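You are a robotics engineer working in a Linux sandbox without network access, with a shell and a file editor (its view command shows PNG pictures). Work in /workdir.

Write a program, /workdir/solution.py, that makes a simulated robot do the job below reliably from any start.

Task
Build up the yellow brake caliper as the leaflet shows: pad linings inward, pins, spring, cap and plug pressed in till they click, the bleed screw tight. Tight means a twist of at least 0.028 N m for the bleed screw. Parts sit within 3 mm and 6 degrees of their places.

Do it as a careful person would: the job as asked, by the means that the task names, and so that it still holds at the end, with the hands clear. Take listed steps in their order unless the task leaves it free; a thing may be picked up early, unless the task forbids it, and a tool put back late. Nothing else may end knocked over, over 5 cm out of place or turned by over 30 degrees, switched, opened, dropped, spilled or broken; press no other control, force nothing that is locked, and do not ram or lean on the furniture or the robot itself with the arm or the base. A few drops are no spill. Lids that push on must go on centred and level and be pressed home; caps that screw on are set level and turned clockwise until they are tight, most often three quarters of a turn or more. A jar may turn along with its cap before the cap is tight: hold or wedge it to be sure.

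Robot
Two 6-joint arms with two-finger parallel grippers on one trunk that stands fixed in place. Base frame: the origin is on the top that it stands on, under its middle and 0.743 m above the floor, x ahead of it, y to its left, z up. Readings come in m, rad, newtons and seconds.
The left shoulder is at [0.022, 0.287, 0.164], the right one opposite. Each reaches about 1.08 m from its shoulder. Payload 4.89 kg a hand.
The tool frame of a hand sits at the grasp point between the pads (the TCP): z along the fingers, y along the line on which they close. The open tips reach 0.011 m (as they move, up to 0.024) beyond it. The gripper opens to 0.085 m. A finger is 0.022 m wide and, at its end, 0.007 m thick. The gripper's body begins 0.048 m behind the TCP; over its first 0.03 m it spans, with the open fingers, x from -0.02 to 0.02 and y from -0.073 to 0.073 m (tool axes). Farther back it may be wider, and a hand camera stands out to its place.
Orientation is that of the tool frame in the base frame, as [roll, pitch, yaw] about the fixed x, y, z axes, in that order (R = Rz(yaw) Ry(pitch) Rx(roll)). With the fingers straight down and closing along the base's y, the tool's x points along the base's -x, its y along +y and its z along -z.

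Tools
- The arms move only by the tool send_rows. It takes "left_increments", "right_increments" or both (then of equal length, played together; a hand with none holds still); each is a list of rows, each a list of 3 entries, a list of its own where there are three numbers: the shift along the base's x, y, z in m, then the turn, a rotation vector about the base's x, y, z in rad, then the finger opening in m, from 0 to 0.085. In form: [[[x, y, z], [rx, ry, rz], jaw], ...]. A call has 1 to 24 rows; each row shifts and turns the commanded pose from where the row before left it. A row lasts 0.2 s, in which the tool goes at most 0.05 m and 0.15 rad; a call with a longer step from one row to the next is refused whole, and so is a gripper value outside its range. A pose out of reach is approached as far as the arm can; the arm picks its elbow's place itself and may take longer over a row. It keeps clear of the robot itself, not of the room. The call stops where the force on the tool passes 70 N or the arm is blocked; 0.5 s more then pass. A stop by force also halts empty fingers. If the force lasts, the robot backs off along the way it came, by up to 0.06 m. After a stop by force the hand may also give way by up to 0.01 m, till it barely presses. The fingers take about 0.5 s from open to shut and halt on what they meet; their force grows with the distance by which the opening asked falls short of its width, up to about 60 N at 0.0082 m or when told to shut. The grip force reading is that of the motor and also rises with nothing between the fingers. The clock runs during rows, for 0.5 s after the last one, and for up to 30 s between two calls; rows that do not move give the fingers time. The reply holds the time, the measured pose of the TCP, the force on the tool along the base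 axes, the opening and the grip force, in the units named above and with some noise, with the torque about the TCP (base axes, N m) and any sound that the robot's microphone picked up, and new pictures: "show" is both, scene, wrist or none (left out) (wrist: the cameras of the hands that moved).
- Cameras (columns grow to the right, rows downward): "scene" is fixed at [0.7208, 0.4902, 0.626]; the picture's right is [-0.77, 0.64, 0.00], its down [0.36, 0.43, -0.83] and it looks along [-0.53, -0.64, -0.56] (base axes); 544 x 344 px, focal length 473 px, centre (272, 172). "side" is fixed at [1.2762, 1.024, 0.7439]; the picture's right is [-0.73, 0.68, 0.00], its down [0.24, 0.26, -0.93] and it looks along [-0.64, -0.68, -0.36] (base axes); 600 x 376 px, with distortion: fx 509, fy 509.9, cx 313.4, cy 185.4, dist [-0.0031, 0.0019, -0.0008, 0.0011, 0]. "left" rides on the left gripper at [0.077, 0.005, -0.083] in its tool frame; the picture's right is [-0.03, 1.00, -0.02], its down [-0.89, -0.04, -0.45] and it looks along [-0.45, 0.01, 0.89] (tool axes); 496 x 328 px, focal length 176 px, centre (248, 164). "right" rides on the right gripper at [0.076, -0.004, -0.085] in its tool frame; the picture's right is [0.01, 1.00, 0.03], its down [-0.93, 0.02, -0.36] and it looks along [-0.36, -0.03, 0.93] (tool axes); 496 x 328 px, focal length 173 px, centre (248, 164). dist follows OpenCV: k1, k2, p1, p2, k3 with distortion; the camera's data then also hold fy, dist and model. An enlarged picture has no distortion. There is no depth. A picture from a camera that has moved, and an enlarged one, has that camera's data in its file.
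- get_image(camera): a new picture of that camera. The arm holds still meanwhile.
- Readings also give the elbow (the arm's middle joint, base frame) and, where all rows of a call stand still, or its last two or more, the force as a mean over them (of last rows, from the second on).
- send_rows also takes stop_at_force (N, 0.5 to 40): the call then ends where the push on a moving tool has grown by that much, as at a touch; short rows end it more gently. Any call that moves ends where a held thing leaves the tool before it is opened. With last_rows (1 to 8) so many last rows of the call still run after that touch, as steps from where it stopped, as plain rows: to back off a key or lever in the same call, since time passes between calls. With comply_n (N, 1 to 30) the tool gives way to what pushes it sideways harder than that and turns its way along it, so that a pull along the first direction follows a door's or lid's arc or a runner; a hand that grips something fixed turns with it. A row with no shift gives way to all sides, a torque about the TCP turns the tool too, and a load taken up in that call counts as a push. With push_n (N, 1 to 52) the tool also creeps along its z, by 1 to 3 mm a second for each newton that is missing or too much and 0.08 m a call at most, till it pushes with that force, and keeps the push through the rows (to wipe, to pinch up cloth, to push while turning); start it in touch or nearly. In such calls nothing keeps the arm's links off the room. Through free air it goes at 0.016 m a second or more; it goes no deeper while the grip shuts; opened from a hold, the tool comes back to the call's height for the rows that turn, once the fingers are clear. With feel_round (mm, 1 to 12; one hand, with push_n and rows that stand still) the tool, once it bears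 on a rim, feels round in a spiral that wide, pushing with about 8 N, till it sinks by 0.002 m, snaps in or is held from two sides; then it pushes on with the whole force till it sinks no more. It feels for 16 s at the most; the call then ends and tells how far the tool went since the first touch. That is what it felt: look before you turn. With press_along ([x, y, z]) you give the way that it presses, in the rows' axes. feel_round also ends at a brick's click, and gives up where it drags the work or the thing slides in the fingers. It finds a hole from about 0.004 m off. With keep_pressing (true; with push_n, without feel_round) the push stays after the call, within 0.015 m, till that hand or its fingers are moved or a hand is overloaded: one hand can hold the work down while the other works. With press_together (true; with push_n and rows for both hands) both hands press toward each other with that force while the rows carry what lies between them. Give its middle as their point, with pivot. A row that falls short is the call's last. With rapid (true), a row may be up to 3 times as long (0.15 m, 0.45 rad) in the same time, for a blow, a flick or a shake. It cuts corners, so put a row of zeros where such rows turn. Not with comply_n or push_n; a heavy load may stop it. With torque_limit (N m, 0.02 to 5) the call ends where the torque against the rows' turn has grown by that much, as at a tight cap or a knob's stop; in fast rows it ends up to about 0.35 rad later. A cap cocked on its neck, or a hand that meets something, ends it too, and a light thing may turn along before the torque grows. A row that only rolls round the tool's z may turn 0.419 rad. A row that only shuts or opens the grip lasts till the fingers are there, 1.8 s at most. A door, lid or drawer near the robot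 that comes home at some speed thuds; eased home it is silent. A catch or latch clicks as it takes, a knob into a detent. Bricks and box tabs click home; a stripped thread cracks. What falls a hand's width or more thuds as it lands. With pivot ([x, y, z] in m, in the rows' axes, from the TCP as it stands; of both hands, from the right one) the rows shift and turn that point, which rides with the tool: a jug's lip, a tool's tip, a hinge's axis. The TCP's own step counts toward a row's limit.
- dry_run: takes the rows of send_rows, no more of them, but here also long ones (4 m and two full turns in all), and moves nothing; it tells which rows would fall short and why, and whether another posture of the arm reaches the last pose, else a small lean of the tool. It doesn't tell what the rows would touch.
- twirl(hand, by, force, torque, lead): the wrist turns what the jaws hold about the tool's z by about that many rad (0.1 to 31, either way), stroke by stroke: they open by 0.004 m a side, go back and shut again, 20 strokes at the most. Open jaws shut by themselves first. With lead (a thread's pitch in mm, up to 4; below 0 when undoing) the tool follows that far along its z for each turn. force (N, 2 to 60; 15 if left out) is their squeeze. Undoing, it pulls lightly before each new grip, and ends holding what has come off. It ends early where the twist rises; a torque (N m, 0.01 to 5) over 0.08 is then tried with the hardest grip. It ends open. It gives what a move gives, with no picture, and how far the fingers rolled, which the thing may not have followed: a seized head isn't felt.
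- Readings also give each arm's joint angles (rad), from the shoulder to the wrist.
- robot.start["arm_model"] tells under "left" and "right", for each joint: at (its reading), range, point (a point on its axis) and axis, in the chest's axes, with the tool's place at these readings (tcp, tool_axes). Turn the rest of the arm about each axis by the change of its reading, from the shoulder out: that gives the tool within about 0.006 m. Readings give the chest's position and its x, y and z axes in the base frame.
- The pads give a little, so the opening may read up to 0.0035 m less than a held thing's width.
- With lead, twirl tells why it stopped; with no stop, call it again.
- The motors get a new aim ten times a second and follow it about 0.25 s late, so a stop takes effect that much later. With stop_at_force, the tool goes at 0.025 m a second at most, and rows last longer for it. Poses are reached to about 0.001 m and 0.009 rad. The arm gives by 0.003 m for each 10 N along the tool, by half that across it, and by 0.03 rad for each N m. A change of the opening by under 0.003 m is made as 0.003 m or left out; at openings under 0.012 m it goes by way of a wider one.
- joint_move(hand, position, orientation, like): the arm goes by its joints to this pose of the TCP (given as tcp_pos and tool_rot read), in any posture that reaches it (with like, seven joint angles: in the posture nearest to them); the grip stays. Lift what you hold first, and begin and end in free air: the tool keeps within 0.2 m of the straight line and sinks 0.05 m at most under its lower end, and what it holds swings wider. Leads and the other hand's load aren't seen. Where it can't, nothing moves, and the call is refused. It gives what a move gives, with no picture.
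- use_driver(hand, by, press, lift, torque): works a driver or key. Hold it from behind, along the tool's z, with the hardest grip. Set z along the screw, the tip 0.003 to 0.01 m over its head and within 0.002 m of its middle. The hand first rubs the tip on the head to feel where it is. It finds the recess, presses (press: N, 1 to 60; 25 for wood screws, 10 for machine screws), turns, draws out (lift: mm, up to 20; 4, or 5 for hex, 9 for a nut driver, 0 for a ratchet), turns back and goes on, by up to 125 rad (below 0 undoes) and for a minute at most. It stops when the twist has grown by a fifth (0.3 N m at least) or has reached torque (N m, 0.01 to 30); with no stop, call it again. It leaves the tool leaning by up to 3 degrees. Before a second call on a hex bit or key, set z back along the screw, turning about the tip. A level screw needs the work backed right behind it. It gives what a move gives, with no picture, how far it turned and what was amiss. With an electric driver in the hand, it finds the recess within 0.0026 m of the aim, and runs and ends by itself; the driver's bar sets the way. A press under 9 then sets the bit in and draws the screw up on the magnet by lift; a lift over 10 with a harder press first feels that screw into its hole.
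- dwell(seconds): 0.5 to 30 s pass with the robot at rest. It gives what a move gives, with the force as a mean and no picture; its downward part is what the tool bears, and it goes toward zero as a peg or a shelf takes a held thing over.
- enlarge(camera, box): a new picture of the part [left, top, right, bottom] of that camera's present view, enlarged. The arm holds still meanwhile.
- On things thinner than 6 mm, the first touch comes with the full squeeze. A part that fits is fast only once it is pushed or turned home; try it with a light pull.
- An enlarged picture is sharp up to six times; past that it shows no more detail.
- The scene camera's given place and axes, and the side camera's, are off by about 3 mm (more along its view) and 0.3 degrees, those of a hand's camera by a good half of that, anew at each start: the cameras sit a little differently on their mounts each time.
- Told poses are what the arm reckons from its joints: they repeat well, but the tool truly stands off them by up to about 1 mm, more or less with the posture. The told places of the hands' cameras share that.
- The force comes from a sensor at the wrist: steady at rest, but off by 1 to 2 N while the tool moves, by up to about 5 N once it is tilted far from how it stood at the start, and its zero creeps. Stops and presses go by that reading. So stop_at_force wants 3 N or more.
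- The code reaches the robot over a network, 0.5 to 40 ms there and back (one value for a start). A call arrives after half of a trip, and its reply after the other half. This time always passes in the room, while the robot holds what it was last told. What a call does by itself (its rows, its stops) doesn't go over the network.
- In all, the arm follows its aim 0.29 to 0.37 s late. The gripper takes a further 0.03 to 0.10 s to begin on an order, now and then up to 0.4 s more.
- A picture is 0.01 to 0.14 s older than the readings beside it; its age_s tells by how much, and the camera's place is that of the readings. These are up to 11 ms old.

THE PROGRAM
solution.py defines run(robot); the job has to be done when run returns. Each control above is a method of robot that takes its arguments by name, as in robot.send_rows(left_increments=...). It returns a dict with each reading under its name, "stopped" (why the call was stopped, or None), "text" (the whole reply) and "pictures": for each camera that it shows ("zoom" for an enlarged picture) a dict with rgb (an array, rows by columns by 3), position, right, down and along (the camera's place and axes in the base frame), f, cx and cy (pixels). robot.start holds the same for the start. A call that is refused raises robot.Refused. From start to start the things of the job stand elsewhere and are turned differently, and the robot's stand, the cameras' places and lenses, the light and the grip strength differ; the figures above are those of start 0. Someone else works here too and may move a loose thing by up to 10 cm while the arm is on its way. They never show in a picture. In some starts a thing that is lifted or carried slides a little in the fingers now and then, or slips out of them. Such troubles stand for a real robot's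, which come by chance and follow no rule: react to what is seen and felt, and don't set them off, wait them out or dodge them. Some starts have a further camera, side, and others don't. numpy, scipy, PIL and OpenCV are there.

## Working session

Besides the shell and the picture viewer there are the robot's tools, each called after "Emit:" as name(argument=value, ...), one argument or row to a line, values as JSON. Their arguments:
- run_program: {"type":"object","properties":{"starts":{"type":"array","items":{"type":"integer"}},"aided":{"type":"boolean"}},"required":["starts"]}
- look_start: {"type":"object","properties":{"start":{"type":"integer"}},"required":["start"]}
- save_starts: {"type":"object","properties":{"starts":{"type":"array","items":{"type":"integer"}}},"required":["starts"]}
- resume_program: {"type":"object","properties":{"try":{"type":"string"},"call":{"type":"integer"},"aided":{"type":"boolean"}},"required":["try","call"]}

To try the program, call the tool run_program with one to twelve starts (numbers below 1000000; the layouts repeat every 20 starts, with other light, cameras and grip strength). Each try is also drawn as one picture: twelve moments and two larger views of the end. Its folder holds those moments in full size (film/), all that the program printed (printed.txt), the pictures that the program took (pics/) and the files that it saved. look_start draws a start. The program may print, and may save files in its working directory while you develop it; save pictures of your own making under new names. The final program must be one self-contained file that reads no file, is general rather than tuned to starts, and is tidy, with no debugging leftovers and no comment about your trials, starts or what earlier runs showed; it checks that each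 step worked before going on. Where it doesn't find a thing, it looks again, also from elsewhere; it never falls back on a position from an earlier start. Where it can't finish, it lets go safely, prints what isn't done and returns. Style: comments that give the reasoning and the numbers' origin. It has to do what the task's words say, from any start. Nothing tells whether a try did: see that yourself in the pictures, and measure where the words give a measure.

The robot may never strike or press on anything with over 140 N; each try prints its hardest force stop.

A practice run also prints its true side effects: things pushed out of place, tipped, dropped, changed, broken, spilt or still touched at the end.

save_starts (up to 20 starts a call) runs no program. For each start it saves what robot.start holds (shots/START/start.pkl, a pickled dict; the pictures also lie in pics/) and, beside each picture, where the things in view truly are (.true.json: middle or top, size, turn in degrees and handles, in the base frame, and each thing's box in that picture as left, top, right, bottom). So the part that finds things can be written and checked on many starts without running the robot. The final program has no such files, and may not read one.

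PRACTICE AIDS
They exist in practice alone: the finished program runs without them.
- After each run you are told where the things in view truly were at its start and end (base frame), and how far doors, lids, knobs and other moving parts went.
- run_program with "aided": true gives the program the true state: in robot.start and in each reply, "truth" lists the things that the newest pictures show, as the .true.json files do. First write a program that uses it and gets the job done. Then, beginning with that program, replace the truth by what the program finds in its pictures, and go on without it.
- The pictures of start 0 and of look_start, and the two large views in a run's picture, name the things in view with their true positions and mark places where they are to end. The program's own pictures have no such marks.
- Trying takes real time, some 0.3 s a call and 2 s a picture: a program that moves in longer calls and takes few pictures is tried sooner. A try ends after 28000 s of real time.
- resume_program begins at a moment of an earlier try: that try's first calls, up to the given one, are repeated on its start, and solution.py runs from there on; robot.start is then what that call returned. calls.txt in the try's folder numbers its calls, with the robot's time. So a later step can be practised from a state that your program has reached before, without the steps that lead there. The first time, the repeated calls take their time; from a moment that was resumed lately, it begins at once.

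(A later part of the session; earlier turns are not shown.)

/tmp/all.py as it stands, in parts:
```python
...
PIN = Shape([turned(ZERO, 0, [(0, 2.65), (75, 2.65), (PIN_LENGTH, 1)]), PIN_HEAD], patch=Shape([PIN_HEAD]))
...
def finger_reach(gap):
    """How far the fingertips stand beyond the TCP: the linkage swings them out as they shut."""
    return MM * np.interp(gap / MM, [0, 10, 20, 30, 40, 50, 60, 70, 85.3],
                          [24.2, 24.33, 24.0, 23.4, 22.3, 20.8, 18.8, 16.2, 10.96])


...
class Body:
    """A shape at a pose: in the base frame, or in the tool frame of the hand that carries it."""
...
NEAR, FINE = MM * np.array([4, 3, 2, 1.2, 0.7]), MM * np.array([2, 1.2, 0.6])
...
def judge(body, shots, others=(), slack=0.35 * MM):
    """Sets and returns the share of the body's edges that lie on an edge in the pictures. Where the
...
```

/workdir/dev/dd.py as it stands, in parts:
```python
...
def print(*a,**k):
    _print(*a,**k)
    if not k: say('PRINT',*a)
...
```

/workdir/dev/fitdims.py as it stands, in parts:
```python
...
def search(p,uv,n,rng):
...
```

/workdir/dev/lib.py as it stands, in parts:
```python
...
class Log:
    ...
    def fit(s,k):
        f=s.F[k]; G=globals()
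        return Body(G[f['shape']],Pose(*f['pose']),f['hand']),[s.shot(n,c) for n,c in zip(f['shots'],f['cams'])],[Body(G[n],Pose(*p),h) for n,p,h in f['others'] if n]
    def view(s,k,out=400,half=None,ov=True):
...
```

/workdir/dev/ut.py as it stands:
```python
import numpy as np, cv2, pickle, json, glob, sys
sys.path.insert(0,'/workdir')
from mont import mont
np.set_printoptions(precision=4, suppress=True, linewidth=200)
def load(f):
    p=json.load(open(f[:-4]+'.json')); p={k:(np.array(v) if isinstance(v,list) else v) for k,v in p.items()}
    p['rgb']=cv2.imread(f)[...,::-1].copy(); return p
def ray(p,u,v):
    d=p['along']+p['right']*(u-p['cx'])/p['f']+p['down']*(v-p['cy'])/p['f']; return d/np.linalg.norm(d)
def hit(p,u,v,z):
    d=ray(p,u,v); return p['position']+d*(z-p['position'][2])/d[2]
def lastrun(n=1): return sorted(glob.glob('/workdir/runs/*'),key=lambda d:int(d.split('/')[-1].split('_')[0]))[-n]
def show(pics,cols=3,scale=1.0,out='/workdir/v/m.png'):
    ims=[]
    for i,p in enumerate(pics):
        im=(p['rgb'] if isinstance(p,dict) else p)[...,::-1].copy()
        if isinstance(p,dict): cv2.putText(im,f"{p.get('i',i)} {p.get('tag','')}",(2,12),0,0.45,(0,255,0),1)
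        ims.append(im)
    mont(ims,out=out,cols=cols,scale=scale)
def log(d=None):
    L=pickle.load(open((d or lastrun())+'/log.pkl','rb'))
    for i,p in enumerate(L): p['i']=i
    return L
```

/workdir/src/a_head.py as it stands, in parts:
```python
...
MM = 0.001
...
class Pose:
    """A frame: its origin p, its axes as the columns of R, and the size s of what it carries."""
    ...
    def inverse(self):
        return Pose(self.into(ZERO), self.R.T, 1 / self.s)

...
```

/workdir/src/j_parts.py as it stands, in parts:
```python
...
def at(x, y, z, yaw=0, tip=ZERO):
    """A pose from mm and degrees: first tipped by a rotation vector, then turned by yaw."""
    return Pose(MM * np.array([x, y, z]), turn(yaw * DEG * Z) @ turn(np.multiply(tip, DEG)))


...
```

Emit:
run_program(
  starts=[348,346,350,353,357,361],
)

```text
start 348: the program ran to its end; ended at 1261 s after 1060 calls; force stops 0; side effects: none; picture: runs/063_start348/film.png
truly, at the start (base frame, m): caliper pad middle [0.505, -0.363, 0.05], turned 139.0 degrees; caliper pad middle [0.46, -0.415, 0.05], turned 139.0 degrees; pad pin middle [0.516, 0.032, 0.032], turned 74.0 degrees; pad pin middle [0.529, 0.08, 0.032], turned 74.0 degrees; pad spring middle [0.301, -0.373, 0.013], turned 84.0 degrees; bleed screw middle [0.494, 0.141, 0.024], turned 89.0 degrees; dust cap middle [0.578, 0.101, 0.026], turned -30.0 degrees; inlet plug middle [0.507, 0.189, 0.021], turned 172.0 degrees; small parts block middle [0.53, 0.105, 0.016], turned 74.0 degrees; pad rack middle [0.483, -0.389, 0.014], turned 139.0 degrees; leaflet middle [0.279, -0.018, 0.141], turned 84.0 degrees
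truly, at the end (base frame, m): caliper pad middle [0.512, -0.156, 0.07], turned -95.0 degrees; caliper pad middle [0.473, -0.152, 0.07], turned 85.0 degrees; pad pin middle [0.497, -0.174, 0.11], turned -95.0 degrees; pad pin middle [0.529, 0.08, 0.032], turned 74.0 degrees; pad spring middle [0.301, -0.373, 0.013], turned 84.0 degrees; bleed screw middle [0.494, 0.141, 0.024], turned 89.0 degrees; dust cap middle [0.578, 0.101, 0.026], turned -30.0 degrees; inlet plug middle [0.507, 0.188, 0.021], turned 172.0 degrees
first pin: FORCED askew
first pin: it does not show where it was let go
first pin: it was not found
first pin: it was not found
first pin: neither hand has room to take it
Stopped: the first pin could not be put in. Not fitted: first pin, second pin, spring, bleed screw, inlet plug, dust cap
real 1380 s, cpu 472, 494 pictures, 256 MB

start 346: the program ran to its end; ended at 347 s after 317 calls; force stops 0; side effects: none; picture: runs/063_start346/film.png
truly, at the start (base frame, m): caliper pad middle [0.054, 0.135, 0.044], turned 90.0 degrees; caliper pad middle [0.123, 0.135, 0.044], turned 90.0 degrees; pad pin middle [0.221, -0.234, 0.025], turned -83.0 degrees; pad pin middle [0.227, -0.283, 0.025], turned -83.0 degrees; pad spring middle [0.194, 0.23, 0.006], turned -93.0 degrees; bleed screw middle [0.284, -0.326, 0.017], turned -40.0 degrees; dust cap middle [0.198, -0.328, 0.02], turned -157.0 degrees; inlet plug middle [0.29, -0.376, 0.015], turned -92.0 degrees; leaflet middle [0.44, -0.158, 0.129], turned -90.0 degrees
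truly, at the end (base frame, m): caliper pad middle [0.114, -0.051, 0.064], turned 89.0 degrees; caliper pad middle [0.154, -0.053, 0.064], turned -91.0 degrees; pad pin middle [0.128, -0.028, 0.092], turned -91.0 degrees; pad pin middle [0.227, -0.283, 0.025], turned -83.0 degrees; pad spring middle [0.194, 0.23, 0.006], turned -93.0 degrees; bleed screw middle [0.284, -0.326, 0.017], turned -40.0 degrees; dust cap middle [0.198, -0.328, 0.02], turned -157.0 degrees; inlet plug middle [0.29, -0.376, 0.015], turned -92.0 degrees
first pin: FORCED askew
real 413 s, cpu 94, 113 pictures, 212 MB

start 350: the program ran to its end; ended at 470 s after 341 calls; force stops 0; side effects: none; picture: runs/063_start350/film.png
truly, at the start (base frame, m): caliper pad middle [0.147, -0.28, 0.041], turned 44.0 degrees; caliper pad middle [0.101, -0.232, 0.041], turned 44.0 degrees; pad pin middle [0.219, 0.097, 0.024], turned 101.0 degrees; pad pin middle [0.21, 0.143, 0.024], turned 101.0 degrees; pad spring middle [0.006, -0.292, 0.006], turned 113.0 degrees; bleed screw middle [0.154, 0.179, 0.016], turned 146.0 degrees; dust cap middle [0.21, 0.207, 0.019], turned -165.0 degrees; inlet plug middle [0.145, 0.225, 0.014], turned 65.0 degrees
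truly, at the end (base frame, m): caliper pad middle [0.156, -0.049, 0.06], turned -90.0 degrees; caliper pad middle [0.12, -0.05, 0.06], turned 91.0 degrees; pad pin middle [0.219, 0.097, 0.024], turned 101.0 degrees; pad pin middle [0.144, -0.072, 0.087], turned 90.0 degrees; pad spring middle [0.006, -0.292, 0.006], turned 113.0 degrees; bleed screw middle [0.154, 0.179, 0.016], turned 146.0 degrees; dust cap middle [0.21, 0.207, 0.019], turned -165.0 degrees; inlet plug middle [0.145, 0.225, 0.014], turned 65.0 degrees
first pin: FORCED askew
real 520 s, cpu 113, 120 pictures, 222 MB

start 353: the program ran to its end; ended at 309 s after 238 calls; force stops 0; side effects: none; picture: runs/063_start353/film.png
truly, at the start (base frame, m): caliper pad middle [0.17, 0.236, 0.042], turned 77.0 degrees; caliper pad middle [0.235, 0.222, 0.042], turned 77.0 degrees; pad pin middle [0.127, -0.155, 0.024], turned -126.0 degrees; pad pin middle [0.1, -0.194, 0.024], turned -126.0 degrees; pad spring middle [0.337, 0.197, 0.006], turned -103.0 degrees; inlet plug middle [0.083, -0.3, 0.014], turned 51.0 degrees; leaflet middle [0.404, -0.134, 0.117], turned -74.0 degrees; brake cleaner can middle [0.629, 0.516, 0.093], turned -87.0 degrees
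truly, at the end (base frame, m): caliper pad middle [0.158, 0.054, 0.061], turned -95.0 degrees; caliper pad middle [0.122, 0.056, 0.061], turned 85.0 degrees; pad pin middle [0.136, 0.078, 0.088], turned -95.0 degrees; pad pin middle [0.1, -0.194, 0.024], turned -126.0 degrees; pad spring middle [0.337, 0.197, 0.006], turned -103.0 degrees; inlet plug middle [0.083, -0.3, 0.014], turned 51.0 degrees
first pin: FORCED askew
real 350 s, cpu 67, 86 pictures, 210 MB

start 357: the program ran to its end; ended at 304 s after 282 calls; force stops 0; side effects: none; picture: runs/063_start357/film.png
truly, at the start (base frame, m): caliper pad middle [0.534, -0.303, 0.047], turned 113.0 degrees; caliper pad middle [0.473, -0.328, 0.047], turned 113.0 degrees; pad pin middle [0.524, 0.083, 0.029], turned 121.0 degrees; pad pin middle [0.5, 0.123, 0.029], turned 121.0 degrees; pad spring middle [0.271, -0.294, 0.011], turned 126.0 degrees; bleed screw middle [0.435, 0.139, 0.022], turned 71.0 degrees; dust cap middle [0.495, 0.155, 0.024], turned -11.0 degrees; inlet plug middle [0.411, 0.179, 0.019], turned -136.0 degrees; pad rack middle [0.503, -0.315, 0.012], turned 113.0 degrees; small parts block middle [0.483, 0.14, 0.014], turned 121.0 degrees; leaflet middle [0.225, 0.054, 0.123], turned 86.0 degrees
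truly, at the end (base frame, m): caliper pad middle [0.454, -0.094, 0.065], turned 94.0 degrees; caliper pad middle [0.49, -0.091, 0.065], turned -85.0 degrees; pad pin middle [0.479, -0.115, 0.092], turned 95.0 degrees; pad pin middle [0.5, 0.123, 0.029], turned 121.0 degrees; pad spring middle [0.271, -0.294, 0.011], turned 126.0 degrees; bleed screw middle [0.435, 0.139, 0.022], turned 70.0 degrees; dust cap middle [0.495, 0.155, 0.024], turned -11.0 degrees; inlet plug middle [0.411, 0.179, 0.019], turned -136.0 degrees
first pin: stopped in row 5 (right hand): the held thing left the tool; the commanded pose is now the measured one
first pin: FORCED askew
first pin: stopped in row 5 (left hand): the held thing left the tool; the commanded pose is now the measured one
real 358 s, cpu 85, 108 pictures, 215 MB

start 361: the program ran to its end; ended at 269 s after 261 calls; force stops 0; side effects: none; picture: runs/063_start361/film.png
truly, at the start (base frame, m): caliper pad middle [0.505, -0.252, 0.044], turned 100.0 degrees; caliper pad middle [0.437, -0.264, 0.044], turned 100.0 degrees; pad pin middle [0.455, 0.154, 0.026], turned 91.0 degrees; pad pin middle [0.455, 0.203, 0.026], turned 91.0 degrees; pad spring middle [0.358, -0.312, 0.007], turned 87.0 degrees; bleed screw middle [0.404, 0.251, 0.018], turned 59.0 degrees; dust cap middle [0.471, 0.238, 0.021], turned 76.0 degrees; inlet plug middle [0.403, 0.3, 0.015], turned -172.0 degrees; pad rack middle [0.471, -0.258, 0.008], turned 100.0 degrees; small parts block middle [0.448, 0.227, 0.01], turned 91.0 degrees; leaflet middle [0.209, 0.017, 0.129], turned 96.0 degrees
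truly, at the end (base frame, m): caliper pad middle [0.482, -0.054, 0.064], turned 97.0 degrees; caliper pad middle [0.52, -0.05, 0.064], turned -83.0 degrees; pad pin middle [0.51, -0.074, 0.092], turned 97.0 degrees; pad pin middle [0.455, 0.203, 0.026], turned 91.0 degrees; pad spring middle [0.358, -0.312, 0.007], turned 87.0 degrees; bleed screw middle [0.404, 0.251, 0.018], turned 59.0 degrees; dust cap middle [0.471, 0.238, 0.021], turned 76.0 degrees; inlet plug middle [0.403, 0.3, 0.015], turned -172.0 degrees
first pin: FORCED askew
real 338 s, cpu 81, 110 pictures, 216 MB
```

```bash
cd /workdir && awk '/FORCED/{f=1} f' runs/063_start348/trace.txt | awk '/PLAN first pin/{f=1} f' | grep -v "settle" | cut -c1-170 | head -75
```

```text
 329.0 PLAN first pin right   lean 2 cost 0.40 short 0.000 [[0.01, 0.56, 0.03, 0.3], [0.21, 0.52, 0.12, 0.29]]
 329.0  way left [0.06 0.64 0.19 0.84] [ 0.06  0.27  0.6  -1.5 ] room [1. 1.] top 0.60 n 18
 334.9 make_way travel l 18  [322.6, 271.0, 601.2] F [0.5, -0.5, -0.4] gap 85.3 0.0 
 334.9  way right [ 0.16  0.27  0.6  -1.5 ] [0.01 0.56 0.08 0.3 ] room [0.68 1.  ] top 0.57 n 21
 339.8 take travel r 21  [615.6, -278.8, 76.4] F [1.0, -0.3, 0.5] gap 18.8 0.2 
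 339.8  fit#448 match_among PIN [606.2, -275.9, 4.9] [0.0, 1.6, 164.8] s1.037 d[-0.3, -0.2, -0.0] m0.47 n168 ['ri138']
 339.8  fit#449 match_among PIN [606.2, -275.9, 4.9] [0.0, 1.6, 164.8] s1.037 d[-0.3, -0.2, -0.0] m0.47 n168 ['ri138']
 343.5 attempt take r 1 {'stop_at_force': 7.0} [617.0, -278.8, 27.4] F [0.6, -0.6, 0.5] gap 18.8 0.1 
 346.2 shut_on grip r 1  [616.9, -278.9, 27.2] F [0.3, -0.4, 0.4] gap 9.7 63.2 
 347.1 shut_on grip r 1  [616.9, -278.9, 27.2] F [0.2, -0.5, 0.4] gap 9.7 62.3 
 348.7 carry_in lift r 5  [617.0, -279.0, 61.7] F [0.6, 0.1, -0.8] gap 9.7 62.5 
 348.7  way right [0.01 0.56 0.06 0.28] [0.17 0.6  0.15 0.25] room [0.9  0.98] top 0.16 n 8
 351.1 carry_in travel r 8  [628.9, -188.7, 152.4] F [0.4, -0.2, -0.2] gap 9.7 62.1 
 352.4 attempt carry_in r 1 {'stop_at_force': 7.0} [629.3, -189.5, 136.7] F [0.8, -0.4, -0.1] gap 9.7 62.7 
 352.4  fit#450 close_look CALIPER [492.4, -153.8, -0.4] [0.0, -0.1, 85.3] s1.037 d[0.3, 0.1, 0.0] m0.56 n998 ['ri139']
 352.4  fit#451 close_look CALIPER [492.3, -154.1, -0.2] [0.0, -0.1, 85.3] s1.037 d[-0.2, -0.4, 0.2] m0.58 n1388 ['si140']
 352.4  fit#452 see_in_hand PIN [11.8, -0.1, 22.2] [-179.9, 1.7, 0.1] s1.037 d[-0.0, -0.1, 0.3] m0.54 n368 ['ri139', 'si140']
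 354.8 attempt carry_in r 1 {'stop_at_force': 7.0} [629.2, -189.4, 120.3] F [0.8, -0.3, -0.3] gap 9.7 62.5 
 355.8 slide tare r 2  [629.2, -189.5, 120.5] F [0.8, -0.4, -0.2] gap 9.7 62.0 
 357.1 carry_in slide r 18 {'stop_at_force': 13.0} [625.4, -189.2, 121.6] F [2.8, -0.7, -0.1] gap 9.7 62.0 {'stopped': "stopped in row 4 (right hand): the force on the to
 358.1 carry_in slide r 17 {'stop_at_force': 13.0} [625.5, -189.3, 121.2] F [2.2, -1.0, -0.3] gap 9.7 62.1 {'stopped': "stopped in row 3 (right hand): the force on the to
 359.3 carry_in slide r 17 {'stop_at_force': 17.0} [625.4, -189.0, 121.4] F [2.3, -0.1, -0.8] gap 9.7 62.6 {'stopped': "stopped in row 3 (right hand): the force on the to
 370.0 carry_in slide r 4 {'push_n': 13.0, 'feel_round': 4, 'press_along': [-0.996637117053876, 0.08194166113086951, 0.00014519522057593876]} [546.1, -183.1, 128.8] F [3.
 374.0 attempt carry_in r 17  [630.5, -190.1, 129.1] F [0.1, 0.1, 0.0] gap 9.7 62.2 
 375.0 attempt carry_in r 1 {'stop_at_force': 7.0} [632.7, -188.9, 136.7] F [0.8, -0.1, -0.2] gap 9.7 62.7 
 375.0  fit#453 close_look CALIPER [492.3, -153.8, -0.4] [0.0, -0.1, 85.3] s1.037 d[-0.2, -0.0, 0.0] m0.59 n975 ['ri141']
 375.0  fit#454 close_look CALIPER [492.3, -154.1, -0.2] [0.0, -0.1, 85.3] s1.037 d[0.0, -0.3, 0.2] m0.57 n1385 ['si142']
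 375.0  fit#455 see_in_hand PIN [12.1, -0.0, 22.0] [-179.9, 1.9, 0.2] s1.037 d[0.3, -0.0, 0.1] m0.47 n374 ['ri141', 'si142']
 375.0  fit#456 <lambda> PIN [7.8, 0.0, 25.2] [-179.9, -18.1, 0.1] s1.037 d[3.2, 0.0, -0.4] m0.41 n355 ['ri141', 'si142']
 375.0  fit#457 <lambda> PIN [9.7, 0.0, 22.6] [-179.9, -8.2, 0.2] s1.037 d[3.6, 0.0, -0.9] m0.40 n357 ['ri141', 'si142']
 375.0  fit#458 <lambda> PIN [7.5, -0.0, 22.3] [-179.9, 2.0, 0.2] s1.037 d[0.7, -0.0, 0.4] m0.47 n353 ['ri141', 'si142']
 375.0  fit#459 <lambda> PIN [6.0, 0.0, 18.9] [-179.9, 6.7, 0.1] s1.037 d[-1.3, 0.0, -1.3] m0.48 n358 ['ri141', 'si142']
 375.0  fit#460 <lambda> PIN [8.4, 0.0, 19.2] [-179.9, 18.8, 0.1] s1.037 d[0.7, 0.0, 1.6] m0.26 n378 ['ri141', 'si142']
 375.0  fit#461 <lambda> PIN [6.2, 0.0, 31.6] [-179.9, -17.7, 0.1] s1.037 d[1.6, 0.0, 0.9] m0.37 n384 ['ri141', 'si142']
 375.0  fit#462 <lambda> PIN [8.2, 0.0, 28.2] [-179.9, -7.3, 0.2] s1.037 d[2.1, 0.0, -0.3] m0.38 n383 ['ri141', 'si142']
 375.0  fit#463 <lambda> PIN [8.5, -0.0, 27.3] [-179.9, 2.2, 0.2] s1.037 d[1.7, -0.0, 0.3] m0.41 n393 ['ri141', 'si142']
 375.0  fit#464 <lambda> PIN [8.2, -0.0, 26.8] [-179.9, 8.8, 0.1] s1.037 d[0.8, -0.0, 1.6] m0.45 n397 ['ri141', 'si142']
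 375.0  fit#465 <lambda> PIN [9.5, -0.0, 23.4] [-179.9, 20.6, 0.1] s1.037 d[1.8, -0.0, 0.8] m0.33 n405 ['ri141', 'si142']
 375.0  fit#466 <lambda> PIN [10.6, 0.0, 25.6] [-180.0, -19.2, 0.1] s1.037 d[1.1, 0.0, -0.1] m0.43 n361 ['ri141', 'si142']
 375.0  fit#467 <lambda> PIN [11.6, 0.0, 22.1] [-179.9, -8.9, 0.2] s1.037 d[0.5, 0.0, -1.4] m0.43 n360 ['ri141', 'si142']
 375.0  fit#468 <lambda> PIN [12.1, -0.0, 22.0] [-179.9, 1.9, 0.2] s1.037 d[0.3, -0.0, 0.1] m0.47 n374 ['ri141', 'si142']
 375.0  fit#469 <lambda> PIN [13.5, 0.1, 18.0] [-179.9, 6.8, 0.1] s1.037 d[1.1, 0.1, -2.2] m0.49 n391 ['ri141', 'si142']
 375.0  fit#470 <lambda> PIN [12.8, 0.0, 19.1] [-179.9, 20.3, 0.1] s1.037 d[0.1, 0.0, 1.5] m0.30 n403 ['ri141', 'si142']
 375.0  fit#471 <lambda> PIN [7.5, 0.0, 30.0] [-180.0, -19.5, 0.1] s1.037 d[-2.1, 0.0, -0.7] m0.35 n378 ['ri141', 'si142']
 375.0  fit#472 <lambda> PIN [9.3, 0.0, 27.3] [-179.9, -7.5, 0.2] s1.037 d[-1.8, 0.0, -1.2] m0.41 n383 ['ri141', 'si142']
 375.0  fit#473 <lambda> PIN [13.1, -0.0, 27.0] [-179.9, 1.9, 0.2] s1.037 d[1.2, -0.0, 0.1] m0.37 n404 ['ri141', 'si142']
 375.0  fit#474 <lambda> PIN [12.3, 0.0, 23.9] [-179.9, 6.8, 0.1] s1.037 d[-0.1, 0.0, -1.3] m0.46 n401 ['ri141', 'si142']
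 375.0  fit#475 <lambda> PIN [12.4, 0.0, 23.9] [-179.9, 18.6, 0.1] s1.037 d[-0.3, 0.0, 1.3] m0.35 n418 ['ri141', 'si142']
 375.0  fit#476 <lambda> PIN [11.8, 0.0, 24.8] [-179.9, -20.0, 0.1] s1.037 d[-2.8, 0.0, -0.9] m0.40 n353 ['ri141', 'si142']
 375.0  fit#477 <lambda> PIN [13.7, 0.0, 22.3] [-179.9, -9.1, 0.2] s1.037 d[-2.4, 0.0, -1.2] m0.38 n382 ['ri141', 'si142']
 375.0  fit#478 <lambda> PIN [16.5, 0.0, 21.8] [-179.9, 2.0, 0.1] s1.037 d[-0.3, 0.0, -0.1] m0.39 n400 ['ri141', 'si142']
 375.0  fit#479 <lambda> PIN [15.9, 0.0, 17.7] [-179.9, 6.8, 0.1] s1.037 d[-1.4, 0.0, -2.5] m0.47 n402 ['ri141', 'si142']
 375.0  fit#480 <lambda> PIN [17.5, 0.0, 18.2] [-179.9, 19.5, 0.1] s1.037 d[-0.2, 0.0, 0.6] m0.24 n425 ['ri141', 'si142']
 375.0  fit#481 <lambda> PIN [15.5, 0.0, 29.9] [-180.0, -20.2, 0.1] s1.037 d[0.9, 0.0, -0.8] m0.34 n367 ['ri141', 'si142']
 375.0  fit#482 <lambda> PIN [17.0, 0.1, 28.4] [-179.9, -8.7, 0.2] s1.037 d[0.9, 0.1, -0.1] m0.38 n401 ['ri141', 'si142']
 375.0  fit#483 <lambda> PIN [16.3, 0.0, 26.6] [-179.9, 1.7, 0.2] s1.037 d[-0.5, 0.0, -0.3] m0.33 n413 ['ri141', 'si142']
 375.0  fit#484 <lambda> PIN [16.7, 0.0, 25.6] [-179.9, 8.6, 0.1] s1.037 d[-0.7, 0.0, 0.4] m0.37 n422 ['ri141', 'si142']
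 375.0  fit#485 <lambda> PIN [15.4, 0.0, 24.5] [-179.9, 20.1, 0.1] s1.037 d[-2.3, 0.0, 1.9] m0.32 n434 ['ri141', 'si142']
 378.3 attempt carry_in r 1 {'stop_at_force': 7.0} [632.7, -189.7, 120.8] F [0.8, -0.2, 0.0] gap 9.7 62.3 
 381.0 slide tare r 2  [632.8, -189.8, 120.4] F [0.6, -0.3, 0.0] gap 9.7 62.2 
 382.4 carry_in slide r 18 {'stop_at_force': 13.0} [625.1, -189.5, 121.2] F [1.8, -0.8, -0.2] gap 9.7 62.4 {'stopped': "stopped in row 4 (right hand): the force on the to
 383.5 carry_in slide r 17 {'stop_at_force': 13.0} [625.1, -189.0, 120.4] F [2.5, -0.2, -0.9] gap 9.7 62.7 {'stopped': "stopped in row 3 (right hand): the force on the to
 384.6 carry_in slide r 17 {'stop_at_force': 17.0} [625.0, -189.0, 120.6] F [1.7, -0.3, -1.0] gap 9.7 62.1 {'stopped': "stopped in row 3 (right hand): the force on the to
 395.3 carry_in slide r 4 {'push_n': 13.0, 'feel_round': 4, 'press_along': [-0.9966378652025536, 0.08193256106661113, 0.00014519491132284875]} [546.5, -183.4, 128.4] F [3
 399.5 attempt carry_in r 18  [633.4, -190.1, 128.0] F [0.2, 0.2, -0.3] gap 9.7 62.2 
 400.5 attempt carry_in r 1 {'stop_at_force': 7.0} [637.0, -189.7, 137.1] F [0.5, -0.6, -0.4] gap 9.7 62.3 
 400.5  fit#486 close_look CALIPER [492.6, -153.9, -0.4] [0.0, -0.1, 85.3] s1.037 d[0.3, -0.1, -0.0] m0.62 n961 ['ri143']
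 400.5  fit#487 close_look CALIPER [492.3, -154.4, -0.1] [0.0, -0.1, 85.3] s1.037 d[-0.3, -0.4, 0.3] m0.57 n1359 ['si144']
 400.5  fit#488 see_in_hand PIN [10.7, -0.1, 22.0] [-179.9, 2.0, 0.1] s1.037 d[-1.2, -0.1, 0.1] m0.46 n357 ['ri143', 'si144']
 400.5  fit#489 <lambda> PIN [6.4, 0.0, 26.2] [-179.9, -20.5, 0.0] s1.037 d[1.8, 0.0, 0.5] m0.32 n357 ['ri143', 'si144']
 400.5  fit#490 <lambda> PIN [8.9, 0.1, 23.2] [-179.9, -7.1, 0.2] s1.037 d[2.8, 0.1, -0.3] m0.37 n354 ['ri143', 'si144']
 400.5  fit#491 <lambda> PIN [10.2, -0.1, 22.1] [-179.9, 2.1, 0.1] s1.037 d[3.3, -0.1, 0.2] m0.48 n357 ['ri143', 'si144']
 400.5  fit#492 <lambda> PIN [8.0, -0.0, 18.5] [-179.9, 7.3, 0.1] s1.037 d[0.7, -0.0, -1.7] m0.49 n366 ['ri143', 'si144']
 400.5  fit#493 <lambda> PIN [8.7, 0.0, 18.7] [-179.9, 20.7, 0.1] s1.037 d[1.0, 0.0, 1.1] m0.26 n380 ['ri143', 'si144']
 400.5  fit#494 <lambda> PIN [6.5, -0.0, 30.8] [-179.9, -16.9, 0.0] s1.037 d[1.9, -0.0, 0.2] m0.38 n384 ['ri143', 'si144']
```

```bash
cd /workdir && awk '$1>400 && $1<470' runs/063_start348/trace.txt | grep -v "settle\|lambda" | cut -c1-190 | head -24; cd dev; python - <<'EOF'
from lib import *
L=Log('063_start348')
R=L.view(452,700)+L.view(455,700)
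show(R,2)
for k in (452,455,488):
  b,shots,o=L.fit(k)
  for s in shots: print(k,s.camera.name, judge(b,[s],o), b.points)
EOF
```

```text
 400.5 attempt carry_in r 1 {'stop_at_force': 7.0} [637.0, -189.7, 137.1] F [0.5, -0.6, -0.4] gap 9.7 62.3 
 400.5  fit#486 close_look CALIPER [492.6, -153.9, -0.4] [0.0, -0.1, 85.3] s1.037 d[0.3, -0.1, -0.0] m0.62 n961 ['ri143']
 400.5  fit#487 close_look CALIPER [492.3, -154.4, -0.1] [0.0, -0.1, 85.3] s1.037 d[-0.3, -0.4, 0.3] m0.57 n1359 ['si144']
 400.5  fit#488 see_in_hand PIN [10.7, -0.1, 22.0] [-179.9, 2.0, 0.1] s1.037 d[-1.2, -0.1, 0.1] m0.46 n357 ['ri143', 'si144']
 403.8 attempt carry_in r 1 {'stop_at_force': 7.0} [636.2, -190.0, 120.5] F [0.3, 0.1, 0.4] gap 9.7 61.8 
 404.8 slide tare r 2  [636.1, -190.0, 120.4] F [0.2, 0.0, 0.4] gap 9.7 62.7 
 406.3 carry_in slide r 19 {'stop_at_force': 13.0} [624.6, -189.6, 120.7] F [1.5, -0.5, -0.2] gap 9.7 62.5 {'stopped': "stopped in row 5 (right hand): the force on the tool changed by as muc
 407.4 carry_in slide r 17 {'stop_at_force': 13.0} [624.8, -189.3, 120.3] F [2.0, -0.3, -0.6] gap 9.7 62.4 {'stopped': "stopped in row 3 (right hand): the force on the tool changed by as muc
 411.4 carry_in slide r 17 {'stop_at_force': 17.0} [550.8, -183.1, 126.6] F [0.4, -0.3, 0.3] gap 9.7 62.4 {'stopped': "stopped in row 17 (right hand): the force on the tool changed by as muc
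 412.4 attempt press r 1 {'stop_at_force': 35} [543.7, -182.1, 129.0] F [6.4, 0.3, 4.0] gap 9.7 62.2 
 413.3 attempt press r 1  [543.5, -182.1, 129.1] F [13.1, -0.1, 1.3] gap 9.7 62.1 
 414.1 attempt press r 1  [543.2, -182.1, 129.2] F [22.3, -0.1, -0.3] gap 9.7 62.3 
 414.9 attempt press r 1  [543.0, -182.2, 129.4] F [29.4, -2.4, -1.8] gap 9.7 62.6 
 415.8 attempt press r 1  [542.7, -182.2, 129.6] F [37.6, -3.0, -1.9] gap 9.7 62.2 
 416.6 attempt press r 1  [541.5, -182.3, 130.1] F [41.5, -1.4, -3.0] gap 9.7 62.6 
 417.4 attempt press r 1  [540.7, -182.1, 130.6] F [46.0, -3.6, -2.9] gap 9.7 62.7 
 418.3 attempt press r 1  [540.2, -182.1, 131.0] F [55.1, -4.4, -1.7] gap 9.7 62.3 
 419.1 press ease r 1  [541.1, -182.0, 130.4] F [15.7, -2.4, 8.4] gap 9.7 62.1 
 420.0 press ease r 1  [541.4, -182.0, 130.3] F [8.6, -0.5, 4.4] gap 9.7 62.4 
 420.8 press ease r 1  [541.6, -181.9, 130.3] F [4.5, -0.2, 2.9] gap 9.7 61.9 
 422.3 let_go grip r 1  [541.6, -181.9, 130.3] F [0.6, -0.1, -0.0] gap 19.2 0.0 
 423.7 attempt let_go r 4  [538.3, -181.2, 177.8] F [0.6, 0.0, -0.3] gap 19.2 0.1 
 423.7  fit#519 close_look CALIPER [492.4, -153.7, -0.3] [0.0, -0.1, 85.3] s1.037 d[-0.2, 0.2, 0.1] m0.67 n1291 ['ri145']
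 423.7  fit#520 close_look CALIPER [492.8, -153.5, 0.4] [0.0, -0.1, 85.3] s1.037 d[0.4, 0.3, 0.7] m0.72 n1500 ['sc146']
452 right 0.6730676071147699 173
452 side 0.4129673148959111 195
455 right 0.5586592178770949 179
455 side 0.3834827777284842 195
488 right 0.6050483819316416 170
488 side 0.3188200834042886 187
```

View /workdir/v/m.png

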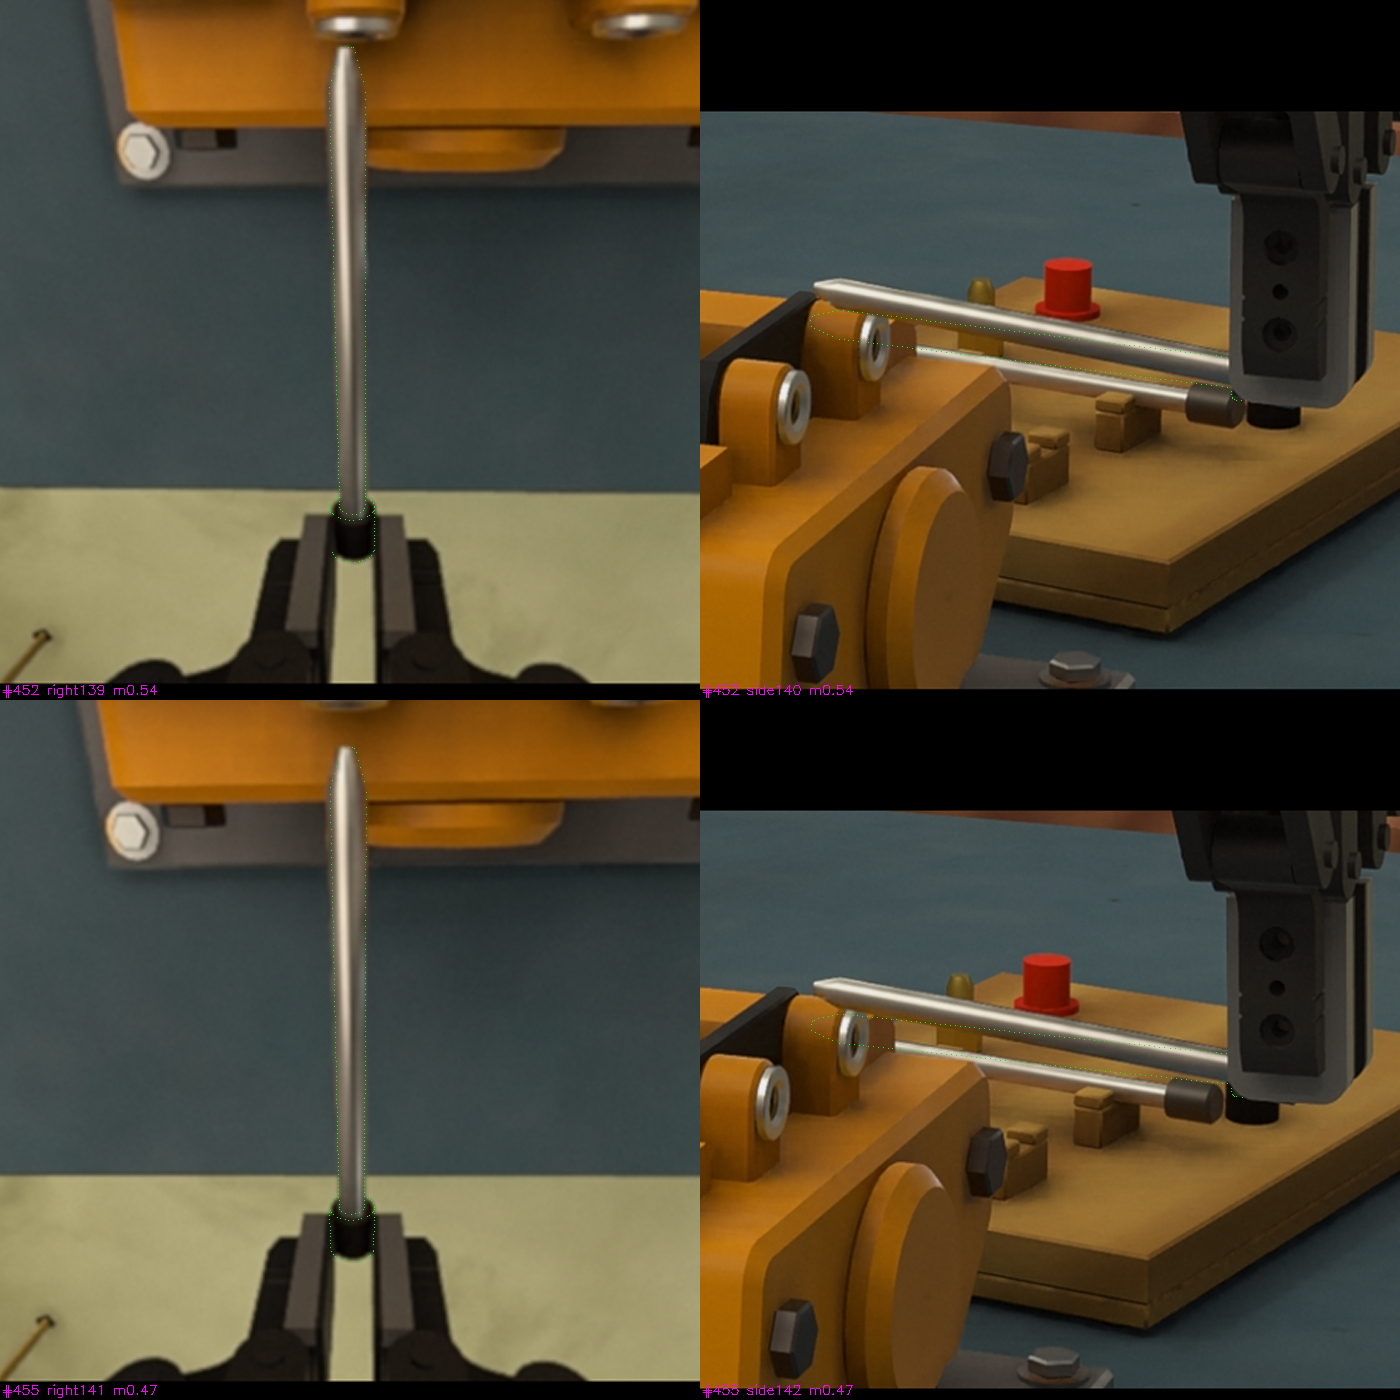

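```bash
cd /workdir/dev && cat > inhand2.py <<'EOF'
from lib import *
import sys,time
from multiprocessing import Pool
def one(d):
    out=[]
    try: L=Log(d)
    except Exception as e: return out
    for k,f in enumerate(L.F):
        if f['caller']=='see_in_hand' and f['shape']=='PIN' and f['match']<0.72:
            try: b,shots,o=L.fit(k)
            except Exception as e: continue
            pose=Pose(*f['before']); hand=b.hand
            doubts = np.array([3 * MM, 0.3 * MM, 3 * MM, 0.005, 0.05, 0.005, 0])
            pads=Pose((finger_reach(0.009) - 7 * MM) * Z)
            first=Body(PIN,pose,hand); fit(first,shots,doubts,NEAR,o,hinge=pads)
            def best(xs,zs,tips):
                slid=[Body(PIN, pads @ at(x, 0, z, 0, tip * Y) @ pads.inverse() @ pose, hand) for x in xs for z in zs for tip in tips]
                return max(slid, key=lambda body: fit(body, shots, doubts, NEAR, o, hinge=pads))
            old=best((-5,0,5),(0,5),(-20,-8,0,8,20)); t=time.process_time()
            new=best((-5,0,5),(0,5),np.linspace(-21,21,15)); t=time.process_time()-t
            nose=lambda q:((q.pose.out(0.08*X)-first.pose.out(0.08*X))*1000).round(1)[[0,2]]
            out.append('%s #%d %s first %.2f old %.2f %s new %.2f %s %.1fs'%(d[-12:],k,[s.camera.name[:2] for s in shots],first.match,old.match,nose(old),new.match,nose(new),t))
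    return out
if __name__=='__main__':
    D=sorted(glob.glob('/workdir/runs/05[3-9]_*')+glob.glob('/workdir/runs/06*_*'))
    with Pool(os.cpu_count()) as p:
        for r in p.imap(one,D):
            for l in r: print(l,flush=True)
EOF
nproc; OMP_NUM_THREADS=1 timeout 560 python inhand2.py > /tmp/inhand2.txt; wc -l /tmp/inhand2.txt; python - <<'EOF'
import re
for l in open('/tmp/inhand2.txt'):
    m=re.search(r'first (\S+) old (\S+) \[(.*?)\] new (\S+) \[(.*?)\]',l)
    if abs(float(m[5].split()[1]))>1.5 or float(m[4])-float(m[1])>0.05: print(l.strip())
EOF
```

```text
2
66 /tmp/inhand2.txt
053_start222 #124 ['le', 'sc', 'si'] first 0.71 old 0.71 [0. 0.] new 0.77 [ 0.  -0.3] 6.2s
053_start226 #291 ['le', 'sc', 'si'] first 0.44 old 0.54 [ 0.6 -1.4] new 0.56 [ 0.7 -0.8] 5.6s
053_start230 #126 ['ri', 'sc', 'si'] first 0.58 old 0.80 [-0.9  5.9] new 0.81 [-0.8  6.1] 6.1s
053_start230 #130 ['ri', 'sc', 'si'] first 0.37 old 0.68 [-1.1 14.9] new 0.69 [-1.2 14.9] 6.1s
053_start239 #127 ['le'] first 0.64 old 0.71 [-8.1 -1.4] new 0.74 [-7.5 -0.1] 2.1s
054_start207 #171 ['le', 'sc', 'si'] first 0.49 old 0.57 [-3.1  2.8] new 0.66 [-2.1  3.9] 6.8s
054_start239 #120 ['le'] first 0.48 old 0.67 [-2.1 12.4] new 0.66 [-1.9 11.2] 2.1s
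054_start239 #153 ['le', 'sc'] first 0.56 old 0.65 [-1.8 -8.7] new 0.69 [-2.8 -9.6] 4.0s
054_start239 #156 ['le', 'sc'] first 0.55 old 0.71 [-1.4 -8.1] new 0.74 [ 1.  -8.4] 3.9s
054_start239 #165 ['le'] first 0.41 old 0.59 [-6. -6.] new 0.62 [-5.8 -6.9] 2.1s
054_start239 #198 ['le', 'si'] first 0.47 old 0.54 [ 3.7 -1.8] new 0.65 [ 3.  18.9] 3.6s
054_start239 #231 ['le', 'si'] first 0.58 old 0.63 [0.5 5.9] new 0.65 [0.3 4.6] 3.6s
054_start239 #241 ['le', 'sc'] first 0.45 old 0.67 [-5.7  5.8] new 0.67 [-5.7  5.8] 3.5s
054_start253 #319 ['le'] first 0.68 old 0.72 [-6.5  5.4] new 0.75 [-4.9  9.8] 2.2s
054_start259 #209 ['le', 'si'] first 0.69 old 0.76 [ 0.5 -9.1] new 0.78 [ 1.7 -8.2] 3.9s
055_start239 #127 ['le'] first 0.45 old 0.67 [-6.6  6.2] new 0.68 [-1.5  8.5] 2.0s
055_start263 #235 ['le'] first 0.63 old 0.75 [ 2.3 -7.9] new 0.75 [ 2.4 -8.2] 2.3s
055_start279 #127 ['le', 'si'] first 0.42 old 0.46 [-7.1 -5. ] new 0.48 [-2.4 13.6] 3.8s
055_start279 #244 ['le', 'si'] first 0.55 old 0.58 [ -2.1 -10.6] new 0.60 [-1.7 -9.8] 3.9s
055_start299 #124 ['le', 'sc', 'si'] first 0.59 old 0.61 [ 1.  -2.8] new 0.63 [ 3.  -8.7] 5.4s
055_start306 #126 ['le', 'sc', 'si'] first 0.51 old 0.55 [-2.1  1.9] new 0.57 [ 1.  -2.4] 5.8s
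055_start306 #324 ['le', 'si'] first 0.51 old 0.59 [2.3 7.2] new 0.61 [1.9 5.4] 4.0s
061_start335 #422 ['ri'] first 0.54 old 0.73 [-11.   36.3] new 0.73 [-11.9  37.7] 2.2s
062_start348 #160 ['ri', 'si'] first 0.39 old 0.52 [-1.3  8.6] new 0.76 [0.7 6.8] 4.8s
062_start348 #193 ['ri', 'si'] first 0.25 old 0.43 [-2.4 18.1] new 0.61 [-1.9 18.7] 4.7s
062_start348 #269 ['ri', 'si'] first 0.23 old 0.25 [-4.5  6.2] new 0.26 [-4.6  5.9] 4.6s
062_start354 #124 ['ri', 'sc', 'si'] first 0.38 old 0.71 [1.3 5.4] new 0.71 [1.3 5.4] 6.8s
063_start348 #452 ['ri', 'si'] first 0.53 old 0.56 [-4.4 -6.5] new 0.75 [-0.5 -6.6] 5.0s
063_start348 #455 ['ri', 'si'] first 0.47 old 0.50 [ -7.6 -10. ] new 0.70 [-0.3 -7.6] 4.7s
063_start348 #488 ['ri', 'si'] first 0.44 old 0.71 [ 0.3 -8.6] new 0.74 [ 0.2 -8.5] 4.7s
```

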